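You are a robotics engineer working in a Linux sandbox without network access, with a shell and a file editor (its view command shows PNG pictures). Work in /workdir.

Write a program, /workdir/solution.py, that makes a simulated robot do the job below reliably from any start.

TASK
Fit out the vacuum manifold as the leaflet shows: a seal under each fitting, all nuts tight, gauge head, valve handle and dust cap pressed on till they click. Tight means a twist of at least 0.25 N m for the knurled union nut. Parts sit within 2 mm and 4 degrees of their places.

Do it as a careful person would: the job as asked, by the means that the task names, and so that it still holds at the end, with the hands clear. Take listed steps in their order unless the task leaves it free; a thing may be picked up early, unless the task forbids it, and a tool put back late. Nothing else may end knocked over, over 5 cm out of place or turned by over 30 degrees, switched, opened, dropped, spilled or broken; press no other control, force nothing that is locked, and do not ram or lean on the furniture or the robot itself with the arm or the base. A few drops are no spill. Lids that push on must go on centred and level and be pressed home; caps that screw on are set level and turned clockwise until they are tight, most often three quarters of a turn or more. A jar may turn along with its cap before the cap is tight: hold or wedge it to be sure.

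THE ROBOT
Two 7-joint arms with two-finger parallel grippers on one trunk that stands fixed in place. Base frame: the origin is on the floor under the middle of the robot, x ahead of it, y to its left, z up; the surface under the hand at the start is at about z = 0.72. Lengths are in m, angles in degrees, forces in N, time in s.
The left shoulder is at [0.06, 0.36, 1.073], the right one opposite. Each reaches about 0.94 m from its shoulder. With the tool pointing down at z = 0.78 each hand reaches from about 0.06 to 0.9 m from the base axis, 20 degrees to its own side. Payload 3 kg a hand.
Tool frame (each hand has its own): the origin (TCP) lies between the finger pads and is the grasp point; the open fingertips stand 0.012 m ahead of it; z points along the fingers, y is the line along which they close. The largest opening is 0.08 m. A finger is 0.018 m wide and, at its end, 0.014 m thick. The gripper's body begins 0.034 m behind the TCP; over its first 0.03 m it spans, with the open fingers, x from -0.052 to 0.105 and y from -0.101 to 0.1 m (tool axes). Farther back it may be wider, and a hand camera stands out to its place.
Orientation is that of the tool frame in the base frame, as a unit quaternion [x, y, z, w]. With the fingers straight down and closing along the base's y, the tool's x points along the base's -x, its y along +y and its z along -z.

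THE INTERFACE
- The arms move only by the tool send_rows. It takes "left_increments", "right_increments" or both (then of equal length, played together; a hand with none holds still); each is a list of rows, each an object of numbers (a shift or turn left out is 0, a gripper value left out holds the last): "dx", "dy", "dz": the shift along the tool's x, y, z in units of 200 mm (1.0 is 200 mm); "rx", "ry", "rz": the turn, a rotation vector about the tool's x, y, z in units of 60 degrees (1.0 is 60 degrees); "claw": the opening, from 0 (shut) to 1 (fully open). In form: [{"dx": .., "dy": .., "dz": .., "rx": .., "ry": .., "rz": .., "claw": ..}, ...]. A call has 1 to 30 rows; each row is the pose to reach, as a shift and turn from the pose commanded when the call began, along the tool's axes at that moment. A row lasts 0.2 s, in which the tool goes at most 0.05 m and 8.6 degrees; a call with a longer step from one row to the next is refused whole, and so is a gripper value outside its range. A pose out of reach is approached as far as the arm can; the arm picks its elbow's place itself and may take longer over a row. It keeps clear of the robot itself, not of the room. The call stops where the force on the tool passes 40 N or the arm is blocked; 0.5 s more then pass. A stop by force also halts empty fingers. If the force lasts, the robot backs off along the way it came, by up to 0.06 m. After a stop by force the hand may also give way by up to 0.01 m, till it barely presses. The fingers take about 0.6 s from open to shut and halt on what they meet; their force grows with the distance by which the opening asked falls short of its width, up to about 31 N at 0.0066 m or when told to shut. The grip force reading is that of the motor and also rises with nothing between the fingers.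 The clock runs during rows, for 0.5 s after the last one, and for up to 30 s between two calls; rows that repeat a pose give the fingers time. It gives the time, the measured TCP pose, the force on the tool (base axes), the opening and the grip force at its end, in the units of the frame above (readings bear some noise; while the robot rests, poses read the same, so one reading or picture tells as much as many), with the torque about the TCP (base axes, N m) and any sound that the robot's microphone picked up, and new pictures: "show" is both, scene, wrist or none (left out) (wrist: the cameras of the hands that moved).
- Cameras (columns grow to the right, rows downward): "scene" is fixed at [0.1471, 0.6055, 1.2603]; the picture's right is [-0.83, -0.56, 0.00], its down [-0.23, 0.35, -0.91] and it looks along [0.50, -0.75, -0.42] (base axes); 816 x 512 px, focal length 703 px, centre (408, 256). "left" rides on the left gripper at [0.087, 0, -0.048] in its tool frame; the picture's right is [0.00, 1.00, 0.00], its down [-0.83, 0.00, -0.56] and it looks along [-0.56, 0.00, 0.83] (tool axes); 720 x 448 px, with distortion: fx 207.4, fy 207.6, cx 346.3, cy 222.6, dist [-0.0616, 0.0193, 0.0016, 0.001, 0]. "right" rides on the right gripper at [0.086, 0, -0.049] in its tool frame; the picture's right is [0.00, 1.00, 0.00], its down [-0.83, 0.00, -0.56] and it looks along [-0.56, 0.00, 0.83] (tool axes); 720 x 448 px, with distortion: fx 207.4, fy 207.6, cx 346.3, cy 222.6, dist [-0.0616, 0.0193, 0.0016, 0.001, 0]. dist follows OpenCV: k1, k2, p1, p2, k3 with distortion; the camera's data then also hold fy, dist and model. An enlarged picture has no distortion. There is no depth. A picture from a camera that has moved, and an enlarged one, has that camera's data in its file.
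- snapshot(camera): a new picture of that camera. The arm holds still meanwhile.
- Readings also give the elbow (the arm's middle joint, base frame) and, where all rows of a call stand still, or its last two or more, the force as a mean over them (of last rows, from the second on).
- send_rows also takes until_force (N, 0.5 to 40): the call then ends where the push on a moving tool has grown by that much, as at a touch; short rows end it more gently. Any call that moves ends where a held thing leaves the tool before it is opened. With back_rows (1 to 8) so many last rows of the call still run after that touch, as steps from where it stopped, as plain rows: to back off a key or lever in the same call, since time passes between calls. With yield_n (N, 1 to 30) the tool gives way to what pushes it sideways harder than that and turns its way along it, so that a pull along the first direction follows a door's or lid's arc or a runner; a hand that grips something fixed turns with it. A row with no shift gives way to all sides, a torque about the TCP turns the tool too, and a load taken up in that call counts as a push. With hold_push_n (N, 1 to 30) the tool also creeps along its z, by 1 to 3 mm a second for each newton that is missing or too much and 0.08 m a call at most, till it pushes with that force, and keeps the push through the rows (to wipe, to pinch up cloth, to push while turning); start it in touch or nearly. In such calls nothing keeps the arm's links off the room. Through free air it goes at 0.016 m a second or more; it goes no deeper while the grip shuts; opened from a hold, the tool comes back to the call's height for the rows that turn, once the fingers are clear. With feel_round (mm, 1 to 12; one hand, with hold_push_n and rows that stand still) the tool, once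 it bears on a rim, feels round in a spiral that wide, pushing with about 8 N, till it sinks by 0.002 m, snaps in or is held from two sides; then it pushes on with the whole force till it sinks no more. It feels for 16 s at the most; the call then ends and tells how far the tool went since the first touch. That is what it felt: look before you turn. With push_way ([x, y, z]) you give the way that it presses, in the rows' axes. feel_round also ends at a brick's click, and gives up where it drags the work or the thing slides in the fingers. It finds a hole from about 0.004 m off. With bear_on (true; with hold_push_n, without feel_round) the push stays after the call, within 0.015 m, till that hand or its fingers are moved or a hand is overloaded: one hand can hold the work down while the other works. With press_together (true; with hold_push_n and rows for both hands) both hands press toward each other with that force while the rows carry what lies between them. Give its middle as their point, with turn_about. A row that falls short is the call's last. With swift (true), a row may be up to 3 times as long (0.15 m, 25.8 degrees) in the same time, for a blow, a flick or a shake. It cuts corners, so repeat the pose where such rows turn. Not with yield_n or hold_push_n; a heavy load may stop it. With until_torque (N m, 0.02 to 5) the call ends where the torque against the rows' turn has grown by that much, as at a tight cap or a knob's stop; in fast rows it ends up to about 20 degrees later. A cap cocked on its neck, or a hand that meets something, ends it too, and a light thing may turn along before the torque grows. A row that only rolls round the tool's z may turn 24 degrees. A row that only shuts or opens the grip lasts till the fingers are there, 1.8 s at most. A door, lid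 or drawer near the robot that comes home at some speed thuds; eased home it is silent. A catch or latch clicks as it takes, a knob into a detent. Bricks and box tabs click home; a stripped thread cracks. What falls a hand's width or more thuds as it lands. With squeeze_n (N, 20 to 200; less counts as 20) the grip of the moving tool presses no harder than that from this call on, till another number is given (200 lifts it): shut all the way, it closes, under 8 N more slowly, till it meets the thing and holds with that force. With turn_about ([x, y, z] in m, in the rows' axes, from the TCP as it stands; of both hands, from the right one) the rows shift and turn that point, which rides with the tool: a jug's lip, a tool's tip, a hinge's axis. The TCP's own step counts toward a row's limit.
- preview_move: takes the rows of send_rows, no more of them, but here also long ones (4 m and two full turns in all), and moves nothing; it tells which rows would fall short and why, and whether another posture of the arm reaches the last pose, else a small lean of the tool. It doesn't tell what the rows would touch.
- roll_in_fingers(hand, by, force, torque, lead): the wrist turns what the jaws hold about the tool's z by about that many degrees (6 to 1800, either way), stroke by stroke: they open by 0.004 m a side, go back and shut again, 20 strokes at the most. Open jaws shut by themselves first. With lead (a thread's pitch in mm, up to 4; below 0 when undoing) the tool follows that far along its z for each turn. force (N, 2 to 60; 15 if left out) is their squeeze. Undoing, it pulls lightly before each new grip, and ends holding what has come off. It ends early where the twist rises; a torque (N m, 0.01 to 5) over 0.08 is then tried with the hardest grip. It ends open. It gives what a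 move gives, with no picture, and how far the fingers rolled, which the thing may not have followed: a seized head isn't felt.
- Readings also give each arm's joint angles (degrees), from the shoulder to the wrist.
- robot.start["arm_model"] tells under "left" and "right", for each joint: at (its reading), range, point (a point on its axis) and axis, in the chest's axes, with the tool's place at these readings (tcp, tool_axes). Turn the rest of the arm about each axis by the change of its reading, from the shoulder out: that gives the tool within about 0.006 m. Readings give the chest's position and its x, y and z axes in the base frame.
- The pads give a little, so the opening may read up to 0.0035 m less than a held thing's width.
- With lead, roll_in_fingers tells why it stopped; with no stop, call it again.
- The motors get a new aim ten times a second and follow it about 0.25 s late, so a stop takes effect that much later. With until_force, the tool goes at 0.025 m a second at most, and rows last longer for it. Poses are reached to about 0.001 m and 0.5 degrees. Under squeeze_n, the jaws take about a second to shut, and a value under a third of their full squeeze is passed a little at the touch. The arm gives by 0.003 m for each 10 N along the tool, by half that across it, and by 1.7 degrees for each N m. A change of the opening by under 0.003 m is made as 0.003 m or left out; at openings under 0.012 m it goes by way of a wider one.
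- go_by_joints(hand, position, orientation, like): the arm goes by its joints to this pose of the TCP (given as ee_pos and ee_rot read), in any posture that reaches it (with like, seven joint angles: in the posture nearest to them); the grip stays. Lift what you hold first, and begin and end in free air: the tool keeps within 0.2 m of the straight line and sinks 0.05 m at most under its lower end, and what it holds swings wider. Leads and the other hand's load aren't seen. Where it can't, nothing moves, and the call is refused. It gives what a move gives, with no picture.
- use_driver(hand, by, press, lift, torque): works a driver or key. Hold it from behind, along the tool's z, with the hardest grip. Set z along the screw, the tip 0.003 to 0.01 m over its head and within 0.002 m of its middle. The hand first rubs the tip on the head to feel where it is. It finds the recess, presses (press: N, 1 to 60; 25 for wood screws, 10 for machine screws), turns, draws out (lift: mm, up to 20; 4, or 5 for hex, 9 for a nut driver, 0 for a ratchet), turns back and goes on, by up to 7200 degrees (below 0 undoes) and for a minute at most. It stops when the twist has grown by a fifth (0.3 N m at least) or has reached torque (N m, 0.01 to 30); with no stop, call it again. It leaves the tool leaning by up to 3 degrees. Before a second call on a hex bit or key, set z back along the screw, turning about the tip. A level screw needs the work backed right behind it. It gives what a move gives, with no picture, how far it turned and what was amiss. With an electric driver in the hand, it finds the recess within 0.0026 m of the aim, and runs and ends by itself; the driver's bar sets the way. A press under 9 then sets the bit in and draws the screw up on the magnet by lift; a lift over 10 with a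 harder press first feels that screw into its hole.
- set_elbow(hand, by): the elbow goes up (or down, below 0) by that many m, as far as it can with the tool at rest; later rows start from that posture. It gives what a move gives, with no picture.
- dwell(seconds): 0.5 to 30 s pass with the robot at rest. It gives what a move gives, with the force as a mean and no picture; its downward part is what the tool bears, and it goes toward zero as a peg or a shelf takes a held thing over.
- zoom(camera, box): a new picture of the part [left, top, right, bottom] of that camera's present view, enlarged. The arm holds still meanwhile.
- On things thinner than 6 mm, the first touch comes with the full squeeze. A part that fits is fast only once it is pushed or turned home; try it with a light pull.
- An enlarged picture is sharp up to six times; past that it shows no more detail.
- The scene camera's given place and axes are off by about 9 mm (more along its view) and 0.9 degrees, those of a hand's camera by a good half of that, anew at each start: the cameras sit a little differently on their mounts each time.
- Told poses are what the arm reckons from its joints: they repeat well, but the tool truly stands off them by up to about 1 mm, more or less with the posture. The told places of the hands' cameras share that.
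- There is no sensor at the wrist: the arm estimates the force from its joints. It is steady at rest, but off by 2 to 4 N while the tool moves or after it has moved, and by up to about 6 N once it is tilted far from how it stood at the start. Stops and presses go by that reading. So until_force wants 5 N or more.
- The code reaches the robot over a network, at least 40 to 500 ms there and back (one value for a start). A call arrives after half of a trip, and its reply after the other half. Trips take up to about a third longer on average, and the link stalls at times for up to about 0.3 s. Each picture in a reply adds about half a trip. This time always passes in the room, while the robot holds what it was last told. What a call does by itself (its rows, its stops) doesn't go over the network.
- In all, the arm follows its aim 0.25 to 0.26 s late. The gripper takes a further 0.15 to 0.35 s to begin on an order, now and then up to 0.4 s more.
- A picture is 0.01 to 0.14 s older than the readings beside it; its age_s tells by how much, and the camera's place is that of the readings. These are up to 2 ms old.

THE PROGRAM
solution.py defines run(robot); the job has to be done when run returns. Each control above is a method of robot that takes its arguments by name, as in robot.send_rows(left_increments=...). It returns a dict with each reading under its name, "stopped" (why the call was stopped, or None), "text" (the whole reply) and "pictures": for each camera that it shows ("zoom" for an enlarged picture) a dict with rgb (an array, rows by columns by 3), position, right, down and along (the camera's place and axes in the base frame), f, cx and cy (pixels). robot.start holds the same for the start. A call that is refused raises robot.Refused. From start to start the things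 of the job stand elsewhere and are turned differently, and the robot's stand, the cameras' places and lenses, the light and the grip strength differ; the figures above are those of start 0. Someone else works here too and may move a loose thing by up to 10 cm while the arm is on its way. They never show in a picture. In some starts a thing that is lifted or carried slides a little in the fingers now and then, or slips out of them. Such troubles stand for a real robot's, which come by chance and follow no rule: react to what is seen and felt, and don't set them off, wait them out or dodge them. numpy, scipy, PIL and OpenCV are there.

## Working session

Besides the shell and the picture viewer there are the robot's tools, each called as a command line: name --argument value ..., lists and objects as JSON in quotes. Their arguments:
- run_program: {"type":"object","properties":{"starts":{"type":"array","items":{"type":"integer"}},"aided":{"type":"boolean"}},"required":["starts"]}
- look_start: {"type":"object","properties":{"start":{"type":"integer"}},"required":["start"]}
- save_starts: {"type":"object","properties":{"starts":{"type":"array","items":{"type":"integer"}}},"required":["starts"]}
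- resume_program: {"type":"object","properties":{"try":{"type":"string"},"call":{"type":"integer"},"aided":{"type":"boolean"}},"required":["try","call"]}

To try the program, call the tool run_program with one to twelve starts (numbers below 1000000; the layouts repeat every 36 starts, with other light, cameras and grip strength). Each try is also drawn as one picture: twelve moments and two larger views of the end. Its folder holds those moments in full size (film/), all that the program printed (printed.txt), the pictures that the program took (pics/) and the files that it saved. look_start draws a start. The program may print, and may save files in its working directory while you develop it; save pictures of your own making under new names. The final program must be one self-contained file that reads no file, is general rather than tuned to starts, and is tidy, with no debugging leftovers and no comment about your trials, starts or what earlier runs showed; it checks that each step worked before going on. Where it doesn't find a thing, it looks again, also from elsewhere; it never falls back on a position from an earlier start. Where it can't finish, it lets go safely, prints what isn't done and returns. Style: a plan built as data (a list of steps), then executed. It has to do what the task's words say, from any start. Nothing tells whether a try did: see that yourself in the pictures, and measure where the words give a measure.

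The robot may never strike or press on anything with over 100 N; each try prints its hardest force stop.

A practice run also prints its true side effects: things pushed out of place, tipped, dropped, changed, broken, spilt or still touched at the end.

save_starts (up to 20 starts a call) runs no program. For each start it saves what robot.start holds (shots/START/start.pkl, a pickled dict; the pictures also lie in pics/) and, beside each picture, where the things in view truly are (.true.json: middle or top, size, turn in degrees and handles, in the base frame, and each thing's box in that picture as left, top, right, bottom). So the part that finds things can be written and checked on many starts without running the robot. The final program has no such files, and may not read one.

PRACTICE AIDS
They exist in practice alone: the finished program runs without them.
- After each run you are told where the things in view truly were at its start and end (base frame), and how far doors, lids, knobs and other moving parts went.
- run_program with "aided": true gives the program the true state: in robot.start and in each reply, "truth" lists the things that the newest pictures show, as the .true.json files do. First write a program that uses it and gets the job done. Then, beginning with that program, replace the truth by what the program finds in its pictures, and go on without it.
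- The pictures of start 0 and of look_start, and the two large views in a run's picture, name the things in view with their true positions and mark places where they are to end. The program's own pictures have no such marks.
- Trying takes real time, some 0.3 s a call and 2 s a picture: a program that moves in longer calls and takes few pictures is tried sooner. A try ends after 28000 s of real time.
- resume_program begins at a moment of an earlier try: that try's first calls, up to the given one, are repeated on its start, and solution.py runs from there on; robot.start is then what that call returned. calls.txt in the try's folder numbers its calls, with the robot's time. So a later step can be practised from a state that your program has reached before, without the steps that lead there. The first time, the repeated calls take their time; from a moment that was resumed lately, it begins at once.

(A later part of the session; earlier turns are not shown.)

```bash
cd /workdir && cat src/b_shape.py src/c_view.py
```

```text
# ---------------------------------------------------------------- the parts' shapes

RIM, LOBED = "rim", "lobed"
LOBES, LOBE_RISE = 8, 1.1 * MM
GREY = (0.08, 0.045)


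class Shape:
    """A turned body. Each section is a closed line of (radius, height) in mm; a third entry marks a crisp or a lobed rim."""

    CELL = 0.1 * MM

    def __init__(self, *sections):
        self.sections = sections
        lines = [np.array([p[:2] for p in section], float) * MM for section in sections]
        self.corners = np.vstack(lines)
        self.rims = [(p[0] * MM, p[1] * MM, p[2] == LOBED) for section in sections for p in section if len(p) > 2]
        self.radius, self.height = self.corners.max(axis=0)
        self.lowest = self.corners[:, 1].min()
        self.middle = (self.height + self.lowest) / 2
        self.phase = 0.0
        solid = np.zeros((np.array([self.height - self.lowest, self.radius]) / self.CELL).astype(int) + 3, np.uint8)
        for line in lines:
            cv2.fillPoly(solid, [np.round((line - [0, self.lowest]) / self.CELL + [0, 1]).astype(np.int32)], 1)
        self.solid = cv2.erode(solid, np.ones((3, 3), np.uint8)).astype(bool)
        sides = [(a, b) for line in lines for a, b in zip(line, np.roll(line, -1, axis=0))]
        self.walls = [(a, b) for a, b in sides if b[1] - a[1] > 2.5 * MM and min(a[0], b[0]) > 0]
        rings = np.vstack([np.linspace(a, b, int(np.linalg.norm(b - a) / MM) + 2)[1:] for a, b in sides])
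        self.skin = np.vstack([r * bearing(np.linspace(0, 360, int(2 * np.pi * r / MM) + 2)) + h * UP for r, h in rings])

    def under(self, other, height):
        """This shape with another one set on it at that height."""
        return Shape(*self.sections, *([(p[0], p[1] + height / MM, *p[2:]) for p in section] for section in other.sections))

    def variants(self, count):
        """The shape at several turns of its lobes, if it has any."""
        if not any(lobed for _, _, lobed in self.rims):
            return [self]
        shapes = [copy.copy(self) for _ in range(count)]
        for k, shape in enumerate(shapes):
            shape.phase = 2 * np.pi * k / count
        return shapes

    def surface(self, base, axis):
        return base + self.skin @ np.array([*across(axis), axis])

    def lift(self, axis):
        """How high the base is when the shape rests on a level surface with this axis."""
        return float(np.max(self.corners[:, 0] * np.hypot(axis[0], axis[1]) - self.corners[:, 1] * axis[2]))

    def meets(self, other):
        """How high over the other shape's base this one's is when, 2 mm off centre, it comes down on it."""
        under = np.where(self.solid.any(axis=0), self.solid.argmax(axis=0), 1e6)
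        over = maximum_filter1d(np.where(other.solid.any(axis=0), len(other.solid) - other.solid[::-1].argmax(axis=0), -1e6), 41)
        return max(top - bottom for top, bottom in zip(over, under)) * self.CELL + other.lowest - self.lowest

    def hides(self, base, axis, points, eye):
        """Which of the points this body hides from the eye."""
        ray = unit(eye - points)
        start = points - base
        reach = np.hypot(self.radius, self.height - self.middle)
        nearest = np.sum((self.middle * axis - start) * ray, axis=1)
        first = np.maximum(nearest - reach, 0.35 * MM)
        steps = first[:, None] + np.maximum(nearest + reach - first, 0)[:, None] * np.linspace(0, 1, 48) ** 1.5
        h = (start @ axis)[:, None] + steps * (ray @ axis)[:, None]
        squared = np.sum(start ** 2, axis=1)[:, None] + 2 * steps * np.sum(start * ray, axis=1)[:, None] + steps ** 2
        r = np.sqrt(np.maximum(squared - h * h, 0))
        row = np.clip((h - self.lowest) / self.CELL + 1.5, 0, self.solid.shape[0] - 1).astype(int)
        col = np.minimum(r / self.CELL + 0.5, self.solid.shape[1] - 1).astype(int)
        return self.solid[row, col].any(axis=1)

    def outline(self, base, axis, eye, step):
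        """Points about a step apart, with their tangents, along the rims and flanks that the eye sees."""
        u, v = across(axis)
        points, tangents = [], []
        for r, h, lobed in self.rims:
            a = np.linspace(0, 2 * np.pi, max(12, int(2 * np.pi * r / step)), endpoint=False)[:, None]
            out, wave = np.cos(a) * u + np.sin(a) * v, LOBES * a + self.phase
            points.append(base + h * axis + (r + lobed * LOBE_RISE * (1 + np.cos(wave))) * out)
            tangents.append(unit(r * (np.cos(a) * v - np.sin(a) * u) - lobed * LOBE_RISE * LOBES * np.sin(wave) * out))
        rise = (eye - base) @ axis
        off = np.linalg.norm(eye - base - rise * axis) + 1e-9
        u = (eye - base - rise * axis) / off
        v = np.cross(axis, u)
        for (r0, h0), (r1, h1) in self.walls:
            cos = (r0 + (r1 - r0) / (h1 - h0) * (rise - h0)) / off
            if abs(cos) < 0.9:
                count = max(2, int((h1 - h0) / step))
                t = (np.arange(count)[:, None] + 0.5) / count
                for side in (-1, 1):
                    out = cos * u + side * np.sqrt(1 - cos * cos) * v
                    run = (r1 - r0) * out + (h1 - h0) * axis
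                    points.append(base + r0 * out + h0 * axis + t * run)
                    tangents.append(np.tile(unit(run), (count, 1)))
        points, tangents = np.vstack(points), np.vstack(tangents)
        seen = ~self.hides(base, axis, points, eye)
        return points[seen], tangents[seen]


@dataclass(eq=False)
class Kind:
    name: str
    shape: Shape
    seat: float          # mm from the port's top up to its base, once it is set on
    tint: tuple = GREY   # log(red / green) and log(blue / green), against the table's
    width: float = 19    # mm across, where the pads hold it
    holds: tuple = ()    # mm over its base at which it may be held, the best first
    lying: float = 90    # degrees that its axis leans when it lies on its side; 0 if it always falls flat
    slides: float = 0    # mm over its seat from which it slides down by itself
    sinks: float = 0     # mm that it goes down when it is made fast
    sure: float = 0.3    # the score at which a close fit is believed

    def likeness(self, tint):
        """How well a tint, paler or deeper, matches this kind's."""
        own, seen = np.subtract(self.tint, GREY), np.subtract(tint, GREY)
        depth = np.clip(seen @ own / (own @ own + 1e-9), 0.35, 1.8)
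        return float(np.exp(-np.sum((seen - depth * own) ** 2) / (0.12 + 0.15 * depth * np.linalg.norm(own)) ** 2))

    def resting_axes(self):
        """Upright, upside down if its ends are alike in width, and on its side in many directions."""
        lean = np.radians(self.lying)
        sideways = np.sin(lean) * bearing(np.arange(0, 360, 15.0)) + np.cos(lean) * UP
        return [UP, *[-UP] * (self.lying == 90), *sideways] if lean else [UP]


FLANGE = [(0, 4.5), (10.5, 4.5), (10.5, 0.8, RIM), (11.3, 0, RIM), (15, 0), (15.5, 0.5, RIM), (15.5, 6.4, RIM), (15, 7, RIM)]
PORT = Kind("port", Shape([
    (10.35, -14), (16, -14), (16, -12.5), (17, -11.75, RIM), (17, -1.4, RIM), (16.1, -0.5, RIM), (15.55, 0, RIM), (11.3, 0, RIM),
    (10.35, -1.1, RIM)]), seat=0)
SEAL = Kind("seal", Shape([
    (7.95, 0.5), (8.4, 0), (9.25, 0, RIM), (10.05, 1, RIM), (10.05, 4), (13.35, 4, RIM), (15.05, 6, RIM), (13.35, 8, RIM),
    (10.05, 8, RIM), (10.05, 11, RIM), (9.25, 12, RIM), (8.4, 12), (7.95, 11.5, RIM)]), seat=-4, width=30, holds=(6,), lying=0)
SENSOR = Kind("sensor tube", Shape(FLANGE + [
    (9.5, 7, RIM), (9.5, 39, RIM), (8.5, 40, RIM), (6, 40.5, RIM), (6, 53, RIM), (5, 54, RIM), (0, 54)]),
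    seat=4, holds=(27, 21, 33, 36), lying=100.4)
VALVE = Kind("vent valve", Shape(FLANGE + [
    (9.5, 7, RIM), (9.5, 31, RIM), (8.5, 32, RIM), (4, 32.4, RIM), (4, 47, RIM), (3, 48, RIM), (0, 48)]),
    seat=4, tint=(0.25, -0.4), holds=(23, 19, 27), lying=103.7)
BARB = Kind("hose barb", Shape(FLANGE + [
    (9.5, 7, RIM), (9.5, 23, RIM), (8.5, 24, RIM), (6.9, 24.3, RIM), (5.9, 30), (6.9, 30.3, RIM), (5.9, 36), (6.9, 36.3, RIM),
    (5.9, 42), (6.9, 42.3, RIM), (5.9, 48), (6.9, 48.3, RIM), (5.8, 54, RIM), (4.25, 54, RIM), (4.25, 44), (0, 44)]),
    seat=4, tint=(0.5, -0.21), holds=(19, 17), lying=101.5)
STUB = Kind("blanking stub", Shape(FLANGE + [
    (8.5, 7, RIM), (8.5, 16), (9.3, 16), (9.3, 33.5), (8.4, 33.5, RIM), (7.85, 34, RIM), (0, 34)]),
    seat=4, tint=(-0.25, 0.45), holds=(24, 20, 29), lying=103)
NUT = Kind("union nut", Shape([
    (18.5, 0, RIM), (21.4, 0), (22, 0.6, RIM), (22, 2), (22.7, 2), (22.7, 20.5), (22, 20.5), (22, 21.75, RIM), (20.95, 22.8, RIM),
    (11.1, 22.8, RIM), (10.15, 21.85, RIM), (10.15, 19.6, RIM), (18.5, 19)]),
    seat=-2.7, width=45.5, holds=(12, 16, 19), slides=5, sinks=5.3)
HEAD = Kind("gauge head", Shape([
    (0, 13), (6.3, 13), (6.3, 0, RIM), (18.6, 0), (19, 0.35, RIM), (19, 13.1, RIM), (18.6, 14), (19, 14.75, RIM), (19, 38.6, RIM),
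    (18, 39.8, RIM), (17.55, 40.5), (17.55, 42.15, RIM), (16.05, 43.7, RIM), (3.05, 44, RIM), (2.45, 44.8, RIM), (0, 44.8)]),
    seat=49.3, tint=(-0.19, -0.16), width=38, holds=(26, 20, 34), sinks=5.5)
HANDLE = Kind("valve handle", Shape([
    (0, 11), (4.2, 11), (4.2, 0, RIM), (9, 0, RIM), (9, 3), (15.5, 3, LOBED), (15.5, 5), (15.5, 7), (15.5, 9), (15.5, 11), (15.5, 13),
    (15.5, 13.5, LOBED), (15.4, 14, RIM), (8.5, 14, RIM), (8, 15, RIM), (0, 15)]),
    seat=42.5, width=35, holds=(8.5, 11), sinks=2, sure=0.2)
CAP = Kind("dust cap", Shape([
    (0, 16), (7, 16), (7, 0, RIM), (9.7, 0), (10.3, 0.65, RIM), (10.3, 16, RIM), (10, 17), (10.3, 18), (10.3, 18.75, RIM),
    (9.05, 20, RIM), (0, 20)]), seat=42.8, tint=(0.72, 0.02), width=20.6, holds=(11, 15), sinks=1)

# What the leaflet puts on each port, from the bottom up.
LABELS = ("GAUGE", "VENT", "PUMP", "SPARE")
PILES = ((SEAL, SENSOR, NUT, HEAD), (SEAL, VALVE, NUT, HANDLE), (SEAL, BARB, NUT, CAP), (SEAL, STUB, NUT))
STOCK = [kind for pile in PILES for kind in pile]

# ---------------------------------------------------------------- pictures

@dataclass
class Fit:
    shape: Shape
    base: np.ndarray
    axis: np.ndarray
    score: float = 0.0  # the share of the visible outline that lies on edges
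    share: float = 1.0  # the share of the outline that is visible

    @property
    def centre(self):
        return self.base + self.shape.middle * self.axis

    def turned(self, axis):
        return Fit(self.shape, self.centre - self.shape.middle * axis, axis)

    def carried(self, origin, axes):
        """This fit, given in a frame with that origin and those axes, in the base frame."""
        return Fit(self.shape, origin + axes @ self.base, axes @ self.axis, self.score, self.share)

    def within(self, origin, axes):
        """This fit in a frame with that origin and those axes."""
        return self.carried(-origin @ axes, axes.T)

    @property
    def screen(self):
        return functools.partial(self.shape.hides, self.base, self.axis)


@dataclass
class Camera:
    mount: np.ndarray = field(default_factory=lambda: np.zeros(6))  # its shift and turn from where it is told to be
    table: np.ndarray = None                                        # the log colour that the table has in its pictures


class View:
    """An enlarged picture from a hand camera, with its edges. Screens tell which points are hidden in it."""

    def __init__(self, picture, camera, screens=(), scale=1.0):
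        self.rgb = cv2.resize(picture["rgb"], None, fx=scale, fy=scale, interpolation=cv2.INTER_AREA)
        self.camera, self.screens = camera, list(screens)
        self.f, self.centre = scale * picture["f"], scale * np.array([picture["cx"], picture["cy"]]) - 0.5
        self.told_axes = Rotation.from_matrix(np.array([picture[k] for k in ("right", "down", "along")]).T).as_matrix()
        self.told_eye = np.array(picture["position"], float)
        self.size = np.array(self.rgb.shape[1::-1])
        self.remount(camera.mount)
        self.find_edges()

    def remount(self, mount):
        """Correct the told camera pose by a shift and a turn in the camera's own axes."""
        self.eye = self.told_eye + self.told_axes @ mount[:3]
        self.axes = self.told_axes @ spin(mount[3:])

    def logs(self, blur):
        return np.log(cv2.GaussianBlur(self.rgb.astype(np.float32), (0, 0), blur) + 30)

    def find_edges(self):
        image = self.logs(0.9)
        gx = cv2.Scharr(image, -1, 1, 0, scale=1 / 32)
        gy = cv2.Scharr(image, -1, 0, 1, scale=1 / 32)
        xx, yy, xy = (gx * gx).sum(2), (gy * gy).sum(2), (gx * gy).sum(2)
        strength = np.sqrt(np.hypot(xx - yy, 2 * xy))
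        angle = 0.5 * np.arctan2(2 * xy, xx - yy)
        floor = max(0.008, 2.6 * float(np.percentile(strength, 35)))
        nx, ny = np.cos(angle), np.sin(angle)
        cols, rows = np.meshgrid(*(np.arange(n, dtype=np.float32) for n in self.size))
        ahead = cv2.remap(strength, cols + nx, rows + ny, cv2.INTER_LINEAR, borderValue=9)
        behind = cv2.remap(strength, cols - nx, rows - ny, cv2.INTER_LINEAR, borderValue=9)
        crest = (strength > floor) & (strength >= ahead) & (strength > behind)
        s, a, b = strength[crest], ahead[crest], behind[crest]
        self.normals = np.column_stack([nx[crest], ny[crest]]).astype(float)
        self.edges = np.column_stack([cols[crest], rows[crest]]) + self.normals * (0.5 * (a - b) / (2 * s - a - b))[:, None]
        self.weights = s * s / (s * s + (1.8 * floor) ** 2)
        self.tree = cKDTree(self.edges)
        self.grain = np.zeros(strength.shape + (2,), np.float32)
        self.grain[crest] = self.weights[:, None] * np.column_stack([np.cos(2 * angle[crest]), np.sin(2 * angle[crest])])
        self.crest, self.blurred = crest, (None, None)

    def only(self, wanted):
        """This view with only some of its edges."""
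        view = copy.copy(self)
        view.grain, view.weights, view.blurred = self.grain.copy(), self.weights * wanted, (None, None)
        view.grain[self.crest] *= wanted[:, None]
        return view

    def project(self, points):
        local = (points - self.eye) @ self.axes
        return local[..., :2] / np.maximum(local[..., 2:], 1e-3) * self.f + self.centre

    def on_level(self, pixels, z):
        flat = (np.asarray(pixels, float) - self.centre) / self.f
        rays = np.concatenate([flat, np.ones(flat.shape[:-1] + (1,))], axis=-1) @ self.axes.T
        return self.eye + rays * ((z - self.eye[2]) / np.minimum(rays[..., 2:], -0.05))

    def shows(self, points, margin=2):
        pixels = self.project(points)
        return np.all((pixels >= margin) & (pixels <= self.size - 1 - margin), axis=-1)

    def clear(self, points, screens=()):
        """Which points are in the picture and not hidden."""
        keep = self.shows(points)
        for screen in (*self.screens, *screens):
            keep[keep] = ~screen(points[keep], self.eye)
        return keep

    def pixel(self, point):
        """The size of a pixel at a point."""
        return max((point - self.eye) @ self.axes[:, 2], 0.02) / self.f

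    def trace(self, fit, step, screens=()):
        """A part's outline where the picture can show it: points, pixels, normals, and the share that is left."""
        points, tangents = fit.shape.outline(fit.base, fit.axis, self.eye, step)
        keep = self.clear(points, screens)
        pixels = self.project(points[keep])
        run = self.project(points[keep] + 1e-5 * tangents[keep]) - pixels
        run /= np.linalg.norm(run, axis=1, keepdims=True) + 1e-12
        return points[keep], pixels, run[:, ::-1] * [-1, 1], float(keep.mean())

    def match(self, pixels, normals, gate):
        """For each outline point, how far along its normal the nearest edge of like direction lies, and its weight."""
        far, index = self.tree.query(pixels, k=10, distance_upper_bound=gate + 1.0)
        index = np.minimum(index, len(self.edges) - 1)
        far = np.where(np.abs(np.einsum("nkc,nc->nk", self.normals[index], normals)) > 0.92, far, np.inf)
        rows, best = np.arange(len(pixels)), far.argmin(axis=1)
        chosen = index[rows, best]
        gap = np.sum((self.edges[chosen] - pixels) * normals, axis=1)
        return gap, np.isfinite(far[rows, best]) * np.clip(1 - (gap / gate) ** 2, 0, 1) ** 2 * self.weights[chosen]

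    def sweep(self, fit, shifts, blur, screens=()):
        """The shift of a part at which edges of like direction, blurred by so many pixels, best cover its outline."""
        points, _, normals, share = self.trace(fit, max(1.5 * MM, 4 * self.pixel(fit.base)), screens)
        if len(points) < 12:
            return Fit(fit.shape, fit.base, fit.axis, 0.0, share)
        if self.blurred[0] != blur:
            self.blurred = blur, cv2.GaussianBlur(self.grain, (0, 0), blur) * (2.5 * blur)
        wanted = np.column_stack([normals[:, 0] ** 2 - normals[:, 1] ** 2, 2 * normals[:, 0] * normals[:, 1]]).astype(np.float32)
        local = ((points - self.eye) @ self.axes).astype(np.float32)
        scores = []
        for chunk in np.array_split((shifts @ self.axes).astype(np.float32), len(shifts) // 1000 + 1):
            scale = np.float32(self.f) / np.maximum(local[:, 2] + chunk[:, 2:], 1e-3)
            cols, rows = ((local[:, k] + chunk[:, k:k + 1]) * scale + np.float32(self.centre[k]) for k in (0, 1))
            found = cv2.remap(self.blurred[1], cols, rows, cv2.INTER_LINEAR)
            scores.append(np.clip(found[..., 0] * wanted[:, 0] + found[..., 1] * wanted[:, 1], -0.3, 1.0).mean(axis=1))
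        scores = np.concatenate(scores)
        return Fit(fit.shape, fit.base + shifts[scores.argmax()], fit.axis, float(scores.max()), share)

    def tint(self, fit, screens=()):
        """The tint of a part's visible surface."""
        points = fit.shape.surface(fit.base, fit.axis)[::13]
        points = points[self.clear(points, [fit.screen, *screens])]
        if not len(points):
            return GREY
        cols, rows = np.round(self.project(points)).astype(int).T
        red, green, blue = np.median(np.log(self.rgb[rows, cols] + 30.0), axis=0) - self.camera.table
        return red - green, blue - green


def settle(views, fit, ways, turns=(), screens=(), gates=(3.0, 2.2, 1.6, 1.2, 1.2)):
    """Draw a part's outline onto the nearest edges. Ways and turns are the shifts and rotation vectors that it may well take."""
    ways, turns = np.reshape(ways, (-1, 3)), np.radians(np.reshape(turns, (-1, 3)))
    moved = np.zeros(len(ways) + len(turns))
    for gate in gates:
        stiffness, pull, weights, shares = np.eye(len(moved)), -moved, [], []
        for view in views:
            points, pixels, normals, share = view.trace(fit, max(0.7 * MM, 2.5 * view.pixel(fit.base)), screens)
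            shares.append(share)
            if len(points) < 12:
                continue
            gap, weight = view.match(pixels, normals, gate)
            motions = [*ways, *(np.cross(turn, points - fit.centre) for turn in turns)]
            slopes = np.array([np.sum((view.project(points + 0.01 * m) - pixels) * normals, axis=1) / 0.01 for m in motions])
            stiffness, pull = stiffness + slopes * weight @ slopes.T / 1.5 ** 2, pull + slopes * weight @ gap / 1.5 ** 2
            weights.append(weight)
        if not weights:
            return Fit(fit.shape, fit.base, fit.axis, 0.0, 0.0)
        change = np.linalg.solve(stiffness, pull)
        moved += change
        axis = spin(np.degrees(change[len(ways):] @ turns)) @ fit.axis
        fit = Fit(fit.shape, fit.centre + change[:len(ways)] @ ways - fit.shape.middle * axis, axis,
                  float(np.concatenate(weights).mean()), max(shares))
    return fit


def best(fits):
    return max(fits, key=lambda fit: fit.score * min(1.0, 0.3 + fit.share * 1.4))


def unless(fit, rival):
    """A fit, unless its rival is clearly better."""
    return rival if rival.score > 1.2 * fit.score else fit


def locate(view, fit, ways, turns=(), screens=()):
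    """Fit a part that may have shifted by up to each of the ways, and turned by about each of the turns."""
    pixel = view.pixel(fit.centre)
    sight = unit(fit.centre - view.eye)
    reaches = np.linalg.norm(ways, axis=1)
    directions = np.array(ways) / reaches[:, None]
    seen = np.maximum(np.linalg.norm(np.cross(directions, sight), axis=1), fit.shape.radius / np.linalg.norm(fit.centre - view.eye))
    blur = max(1.5, round(float(np.max(reaches * seen)) / pixel / 24, 1))
    shifts = lattice(*zip(directions, reaches, 1.4 * blur * pixel / seen))
    axes = [spin(np.array(signs) @ np.reshape(turns, (-1, 3))) @ fit.axis for signs in itertools.product((0, -1, 1), repeat=len(turns))]
    fit = best(view.sweep(Fit(shape, fit.base, fit.axis).turned(axis), shifts, blur, screens)
               for axis in axes for shape in fit.shape.variants(3))
    shifts = lattice(*zip(directions, np.minimum(reaches, 1.5 * blur * pixel / seen), 1.2 * pixel / seen))
    fit = best(view.sweep(Fit(shape, fit.base, fit.axis), shifts, 1.2, screens) for shape in fit.shape.variants(16))
    return settle([view], fit, ways, turns, screens)


def level(reach):
    return [reach * AHEAD, reach * LEFT]


def facing(view, point, reach, depth):
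    """Ways across and along the line of sight."""
    sight = unit(point - view.eye)
    return [reach * way for way in across(sight)] + [depth * sight]
```

```bash
cd /workdir && cat src/d_bench.py
```

```text
# ---------------------------------------------------------------- the bench

PITCH = 78 * MM
PORT_TOP = TABLE + 76 * MM
PLATE = 6 * MM
SPOT = 48 * MM
STRANGE, LOW_STRANGE = 75 * MM, 20 * MM  # how high a thing is taken to be that is none of the job's: as a rule, and at need


@dataclass(eq=False)
class Part:
    kind: Kind
    fit: Fit = None      # where it is; None while it is lost or in a hand
    fast: bool = False   # screwed tight or clicked home
    turned: float = 0.0  # degrees, since it was set on
    detours: int = 0     # how often it was put down on the table
    checked: Fit = None  # the last place of it that was checked for being shut off later


class Relief:
    """Heights over the bench, on a grid of millimetres."""

    ORIGIN = np.array([0.15, -0.95])
    SIZE = (1050, 1550)

    def __init__(self, heights=None, fits=()):
        self.heights = np.full(self.SIZE, TABLE, np.float32) if heights is None else heights.astype(np.float32)
        for fit in fits:
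            points = fit.shape.surface(fit.base, fit.axis)
            np.maximum.at(self.heights, self.cells(points), points[:, 2].astype(np.float32))

    @classmethod
    def grid(cls, every=1):
        xs, ys = (cls.ORIGIN[k] + np.arange(0, cls.SIZE[k], every) * MM for k in (0, 1))
        return np.stack(np.broadcast_arrays(xs[:, None], ys, TABLE), axis=-1).astype(np.float32)

    def cells(self, points):
        return tuple(np.clip((points[..., k] - self.ORIGIN[k]) / MM + 0.5, 0, self.SIZE[k] - 1).astype(int) for k in (0, 1))

    def at(self, points):
        return self.heights[self.cells(points)]

    def gap(self, points):
        """The least height of the points over the relief."""
        return float(np.min(points[:, 2] - self.at(points)))

    def widened(self, margin):
        size = 2 * round(margin / MM) + 1
        return Relief(cv2.dilate(self.heights, cv2.getStructuringElement(cv2.MORPH_ELLIPSE, (size, size))))

    def screen(self, points, eye):
        ray = unit(eye - points)
        steps = points[:, None] + ray[:, None] * np.linspace(4 * MM, 0.15, 60)[:, None]
        return np.any((self.at(steps) > steps[..., 2] + 2 * MM) & (steps[..., 2] < eye[2]), axis=1)


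class Bench:
    """What stands where: the manifold, the leaflets, other people's things, and the parts of the job."""

    def __init__(self, ports, views):
        self.ports = ports
        self.along = unit(ports[0] - ports[-1])
        self.front = np.cross(UP, self.along)
        self.stacks = [[Part(PORT, Fit(PORT.shape, port, UP), True)] for port in ports]
        self.parts = [Part(kind) for kind in STOCK]
        self.fixed = self.manifold()
        self.mistaken = []  # fits that a closer look did not bear out
        self.note_leaflets(views)
        self.note_lines(views)

    def manifold(self):
        offset = Relief.grid() - self.ports.mean(axis=0).astype(np.float32)
        along, front = np.abs(offset @ self.along) / MM, offset @ self.front / MM

        def tube(radius, length):
            return (33 + np.sqrt(np.maximum(radius ** 2 - front ** 2, 0))) * (np.abs(front) <= radius) * (along <= length)

        plate = PLATE / MM * (along <= 161) * (front <= 52) * (front >= -39)
        bolts = 11 * (np.abs(along - 150) <= 6) * ((np.abs(front - 42) <= 6) | (np.abs(front + 29) <= 6))
        saddles = 33 * (np.abs(along - 78) <= 10) * (np.abs(front) <= 28)
        return TABLE + np.max([plate, bolts, saddles, tube(20, 155), tube(24, 156) * (along >= 147)], axis=0) * MM

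    def relief(self, without=(), strange=STRANGE, more=()):
        """The bench with the parts on it. Strange things are taken to be so high."""
        parts = [stack[0] for stack in self.stacks] + self.parts
        fits = [part.fit for part in parts if part.fit and part not in without]
        return Relief(np.maximum(self.fixed, TABLE + self.strange * strange), [*fits, *more])

    def on_plate(self, fit):
        """A fit on the table, raised and tipped as it would rest if it lies on the manifold's base plate."""
        floor = Relief(np.minimum(self.fixed, TABLE + PLATE))
        if floor.gap(fit.shape.surface(fit.base, fit.axis)) > -MM:
            return fit
        tipped = [fit.turned(spin(turn) @ fit.axis) for turn in lattice((AHEAD, 15, 3), (LEFT, 15, 3))]
        rests = [replace(one, base=one.base - floor.gap(one.shape.surface(one.base, one.axis)) * UP) for one in tipped]
        return min(rests, key=lambda rest: rest.centre[2] + 0.02 * MM * angle_between(rest.axis, fit.axis))

    def missing(self):
        return [part for part in self.parts if not part.fit]

    def loose(self):
        return [part for part in self.parts if part.fit and not any(part in stack for stack in self.stacks)]

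    def doubt(self, part, text):
        """Forget where a part was taken to be, and give the trouble that has it looked for."""
        self.mistaken.append(part.fit)
        part.fit = None
        return Lost(text, self.mistaken[-1].centre)

    def fitted(self, kind, port):
        return next((part for part in self.stacks[port] if part.kind is kind), None)

    def wants(self, kind, port):
        """Whether a part of this kind is the next to go on a port."""
        return not self.fitted(kind, port) and kind in PILES[port][:len(self.stacks[port])]

    def seat(self, kind, port, fast=False):
        return Fit(kind.shape, self.ports[port] + (kind.seat - fast * kind.sinks) * MM * UP, UP)

    def pile(self, port):
        """A port with all that is on it, as one shape."""
        shape = PORT.shape
        for part in self.stacks[port][1:]:
            shape = shape.under(part.kind.shape, part.fit.base[2] - PORT_TOP)
        return Fit(shape, self.ports[port], UP)

    def note_leaflets(self, views):
        """A big white patch is a leaflet: a board that leans back from its near edge."""
        def white(view):
            return closed((view.logs(1.0) - view.camera.table).min(axis=2) > 0.3, 7, 7)

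        grid = Relief.grid(3)
        mask = opened((vote(views, grid, white) > 0.3) & ((grid - self.ports[0]) @ self.front < -0.05), 3, 3)
        count, labels, stats, _ = cv2.connectedComponentsWithStats(mask)
        for label in range(1, count):
            if stats[label, cv2.CC_STAT_AREA] * (3 * MM) ** 2 > 0.005:
                columns = np.flatnonzero((labels == label).any(axis=0))
                self.add_board(grid[(labels[:, columns] == label).argmax(axis=0), columns].astype(float))

    def add_board(self, edge):
        """Stand a board on the longest straight stretch of a patch's near edge."""
        backs = np.array([spin(turn * UP) @ -self.front for turn in np.arange(-20, 20, 0.5)])
        depths = backs @ edge.T
        in_line = np.abs(depths[:, :, None] - depths[:, None]) < 3 * MM
        turn, k = np.unravel_index(in_line.sum(axis=2).argmax(), depths.shape)
        offset, run = Relief.grid() - edge[k].astype(np.float32), np.cross(UP, backs[turn])
        along, back, reach = offset @ run, offset @ backs[turn] + 5 * MM, (edge[in_line[turn, k]] - edge[k]) @ run
        inside = (along > reach.min() - 4 * MM) & (along < reach.max() + 4 * MM) & (back > 0) & (back < 0.2)
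        self.fixed = np.maximum(self.fixed, TABLE + inside * np.minimum(2.1 * back + 3 * MM, 0.27))

    def note_lines(self, views):
        """Find the yellow lines between workplaces. Till more is known, all that is well beyond one is strange."""
        def yellow(view):
            red, _, blue = (view.logs(1.0) - view.camera.table).transpose(2, 0, 1)
            return red - blue > 0.25

        grid = Relief.grid(2)
        self.paint = opened(closed(vote(views, grid, yellow) > 0.3, 31, 1), 101, 1)
        lines, side = grid[0, self.paint.any(axis=0), 1], Relief.grid()[..., 1]
        self.strange = ((side > lines.min(initial=np.inf, where=lines > self.ports[0][1]) + 0.06)
                        | (side < lines.max(initial=-np.inf, where=lines < self.ports[-1][1]) - 0.06))

    def note_strangers(self, views):
        """Mark what has crisp edges, is no painted line, and is none of the known things or their shadows; and what is unseen."""
        def crisp(view):
            edges = closed(np.linalg.norm(view.grain, axis=2) > 0.7, 13, 13)
            _, labels, stats, _ = cv2.connectedComponentsWithStats(1 - edges, connectivity=4)
            return (labels == 0) | (stats[labels, cv2.CC_STAT_AREA] * view.pixel(view.on_level(view.size / 2, TABLE)) ** 2 < 0.008)

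        grid, relief = Relief.grid(2), self.relief(strange=0).widened(14 * MM)
        odd = vote(views, grid, crisp)
        mask = (odd > 0.6) & (relief.heights[::2, ::2] < TABLE + MM) & (cv2.dilate(self.paint, np.ones((7, 7), np.uint8)) == 0)
        for view in views:
            mask[mask] = ~(view.shows(grid[mask]) & relief.screen(grid[mask], view.eye))
        _, labels, stats, _ = cv2.connectedComponentsWithStats(opened(mask, 6, 6))
        mask = (labels > 0) & (stats[labels, cv2.CC_STAT_AREA] * (2 * MM) ** 2 > (25 * MM) ** 2)
        self.strange = (mask | (odd < 0)).repeat(2, axis=0).repeat(2, axis=1)


def opened(mask, *size):
    return cv2.morphologyEx(mask.astype(np.uint8), cv2.MORPH_OPEN, np.ones(size, np.uint8))


def closed(mask, *size):
    return cv2.morphologyEx(mask.astype(np.uint8), cv2.MORPH_CLOSE, np.ones(size, np.uint8))


def vote(views, points, marks):
    """For each point, the share of the views of it that mark its pixel; below zero where none shows it."""
    marked, seen = np.zeros((2, *points.shape[:-1]))
    for view in views:
        shown = view.shows(points)
        marked += cv2.remap(marks(view).astype(np.uint8), view.project(points).astype(np.float32), None, cv2.INTER_NEAREST) * shown
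        seen += shown
    return np.where(seen > 0, marked / np.maximum(seen, 1), -1)


def busy_spots(views, z, takes):
    """The middles of the squares on a level in which there are edges, each with the views that show it from nearest."""
    spots = {}
    for view in views:
        points = view.on_level(view.edges, z + 8 * MM)
        squares, which = np.unique(np.floor(points[:, :2] / SPOT).astype(int), axis=0, return_inverse=True)
        for square, count in zip(squares, np.bincount(which.ravel(), view.weights * (view.weights > 0.5))):
            middle = np.append((square + 0.5) * SPOT, z)
            if count * view.pixel(middle) > 12 * MM and view.shows(middle):
                whole = view.shows(middle, SPOT / view.pixel(middle))
                spots.setdefault(tuple(square), []).append((apart(view.eye, middle) - whole, middle, view))
    return [(middle, view) for shown in spots.values() for _, middle, view in sorted(shown, key=lambda s: s[0])[:takes]]


def scan(spots, shape, axes, keep, taken=None):
    """The best distinct free places for a shape that rests on the spots' level with one of the axes: pairs of fit and view."""
    found = []
    for (middle, view), axis in itertools.product(spots, axes):
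        step = max(2.6 * view.pixel(middle), 2 * MM)
        shifts = lattice((AHEAD, SPOT / 2 + MM, step), (LEFT, SPOT / 2 + MM, step))
        if taken:
            shifts = shifts[taken.at(middle + shifts) < middle[2] + 8 * MM]
        base = middle + UP * (shape.lift(axis) + shape.lowest) - shape.middle * axis * [1, 1, 0]
        blur = round(step / view.pixel(middle) / 1.3 * 2) / 2
        if len(shifts):
            found.append((best(view.sweep(Fit(variant, base, axis), shifts, blur) for variant in shape.variants(3)), view))
    chosen = []
    for fit, view in sorted(found, key=lambda pair: -pair[0].score * pair[0].share):
        twin = any(apart(fit.centre, other.centre) < 6 * MM and fit.axis @ other.axis > 0.95 for other, _ in chosen)
        if len(chosen) < keep and not twin:
            chosen.append((fit, view))
    return chosen


def find_ports(views):
    """The tops of the four ports, from the gauge's end, which is on the left of one who reads the labels."""
    fits = [settle([view], fit, level(3 * MM)) for fit, view in scan(busy_spots(views, PORT_TOP, 1), PORT.shape, [UP], 20)]
    rows = []
    for first, last in itertools.permutations(fits, 2):
        if first.base[1] > last.base[1] and abs(apart(first.base, last.base) - 3 * PITCH) < 0.015:
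            row = np.linspace(first.base, last.base, 4)
            scores = [max((fit.score for fit in fits if apart(fit.base, port) < 8 * MM), default=0) for port in row]
            rows.append((sum(scores), row))
    score, row = max(rows, key=lambda pair: pair[0], default=(0, None))
    return row if score > 0.9 else None


def calibrate(views, ports):
    """Find how the views' camera sits on its hand from where it shows the ports. Gives the ports' true places too."""
    def row(x):
        heading = np.degrees(np.arctan2(*(ports[0] - ports[-1])[1::-1])) + x[8]
        return ports.mean(axis=0) + [*x[6:8], 0] + np.outer([1.5, 0.5, -0.5, -1.5], PITCH * bearing(heading))

    def errors(x):
        misses = [x[:6] / [6 * MM, 6 * MM, 6 * MM, 0.5, 0.5, 0.5] / 2]
        for view, port, pixel, size in sightings:
            view.remount(x[:6])
            misses.append((view.project(row(x)[port]) - pixel) * size / (0.2 * MM))
        return np.concatenate(misses)

    x = np.append(views[0].camera.mount, np.zeros(3))
    for reach, depth in ((22 * MM, 12 * MM), (4 * MM, 2 * MM)):
        sightings = []
        for view, (port, top) in itertools.product(views, enumerate(row(x))):
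            view.remount(x[:6])
            if view.shows(top, 12 * MM / view.pixel(top)):
                fit = locate(view, Fit(PORT.shape, top, UP), facing(view, top, reach, depth))
                if fit.score > 0.3:
                    sightings.append((view, port, view.project(fit.base), view.pixel(top)))
        if len({view for view, *_ in sightings}) < 3:
            raise Trouble("too few pictures show the ports")
        x = least_squares(errors, x, loss="soft_l1", x_scale=[MM, MM, MM, 1, 1, 1, MM, MM, 1]).x
    if np.median(np.abs(errors(x))) > 3:
        raise Trouble("the pictures of the ports do not agree")
    views[0].camera.mount = x[:6]
    return row(x)


def identify(bench, views, upright=False, plainly=False, among_strangers=False):
    """Give each of the missing parts the best free place at which the pictures show a thing of its kind."""
    if not bench.missing():
        return
    screens, known = [bench.relief(strange=0).screen], bench.relief(strange=0 if among_strangers else STRANGE).widened(3 * MM)
    known.heights[known.heights < TABLE + PLATE + MM] = TABLE

    def unexplained(view):
        rays = [view.on_level(view.edges, TABLE + height * MM) for height in range(0, 140, 6)]
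        return view.only(~np.any([known.at(ray) > ray[:, 2] + MM for ray in rays], axis=0))

    whole = {unexplained(view): view for view in views}
    spots, sightings = busy_spots(whole, TABLE, 2), []
    for kind in dict.fromkeys(part.kind for part in bench.missing()):
        for fit, bare in scan(spots, kind.shape, [UP] if upright else kind.resting_axes(), 10 + 2 * STOCK.count(kind), known):
            view, turns = whole[bare], [] if abs(fit.axis[2]) > 0.9 else [8 * UP]
            fit = locate(view, bench.on_plate(fit), level(4 * MM), turns, screens)
            if fit.score > 0.2 and fit.share > 0.3:
                fit = settle([other for other in views if other.shows(fit.centre)], fit, level(2 * MM), turns, screens, (2.0, 1.5, 1.5))
                doubts = sum(fit.shape.sections is wrong.shape.sections and apart(fit.centre, wrong.centre) < 5 * MM
                             and fit.axis @ wrong.axis > 0.9 for wrong in bench.mistaken) + 0.6 * (fit.axis[2] < -0.9)
                sightings.append((fit.score * kind.likeness(view.tint(fit, screens)) * 0.7 ** doubts, kind, fit))
    for score, kind, fit in sorted(sightings, key=lambda s: -s[0]):
        waiting = [part for part in bench.missing() if part.kind is kind]
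        free = all(apart(fit.centre, other.fit.centre) > 0.7 * (fit.shape.radius + other.fit.shape.radius) for other in bench.loose())
        if waiting and free and score > (0.15 + kind.sure if plainly else 0.22):
            waiting[0].fit = fit
            if among_strangers:
                bench.strange &= Relief(fits=[fit]).widened(20 * MM).heights < TABLE + MM
```

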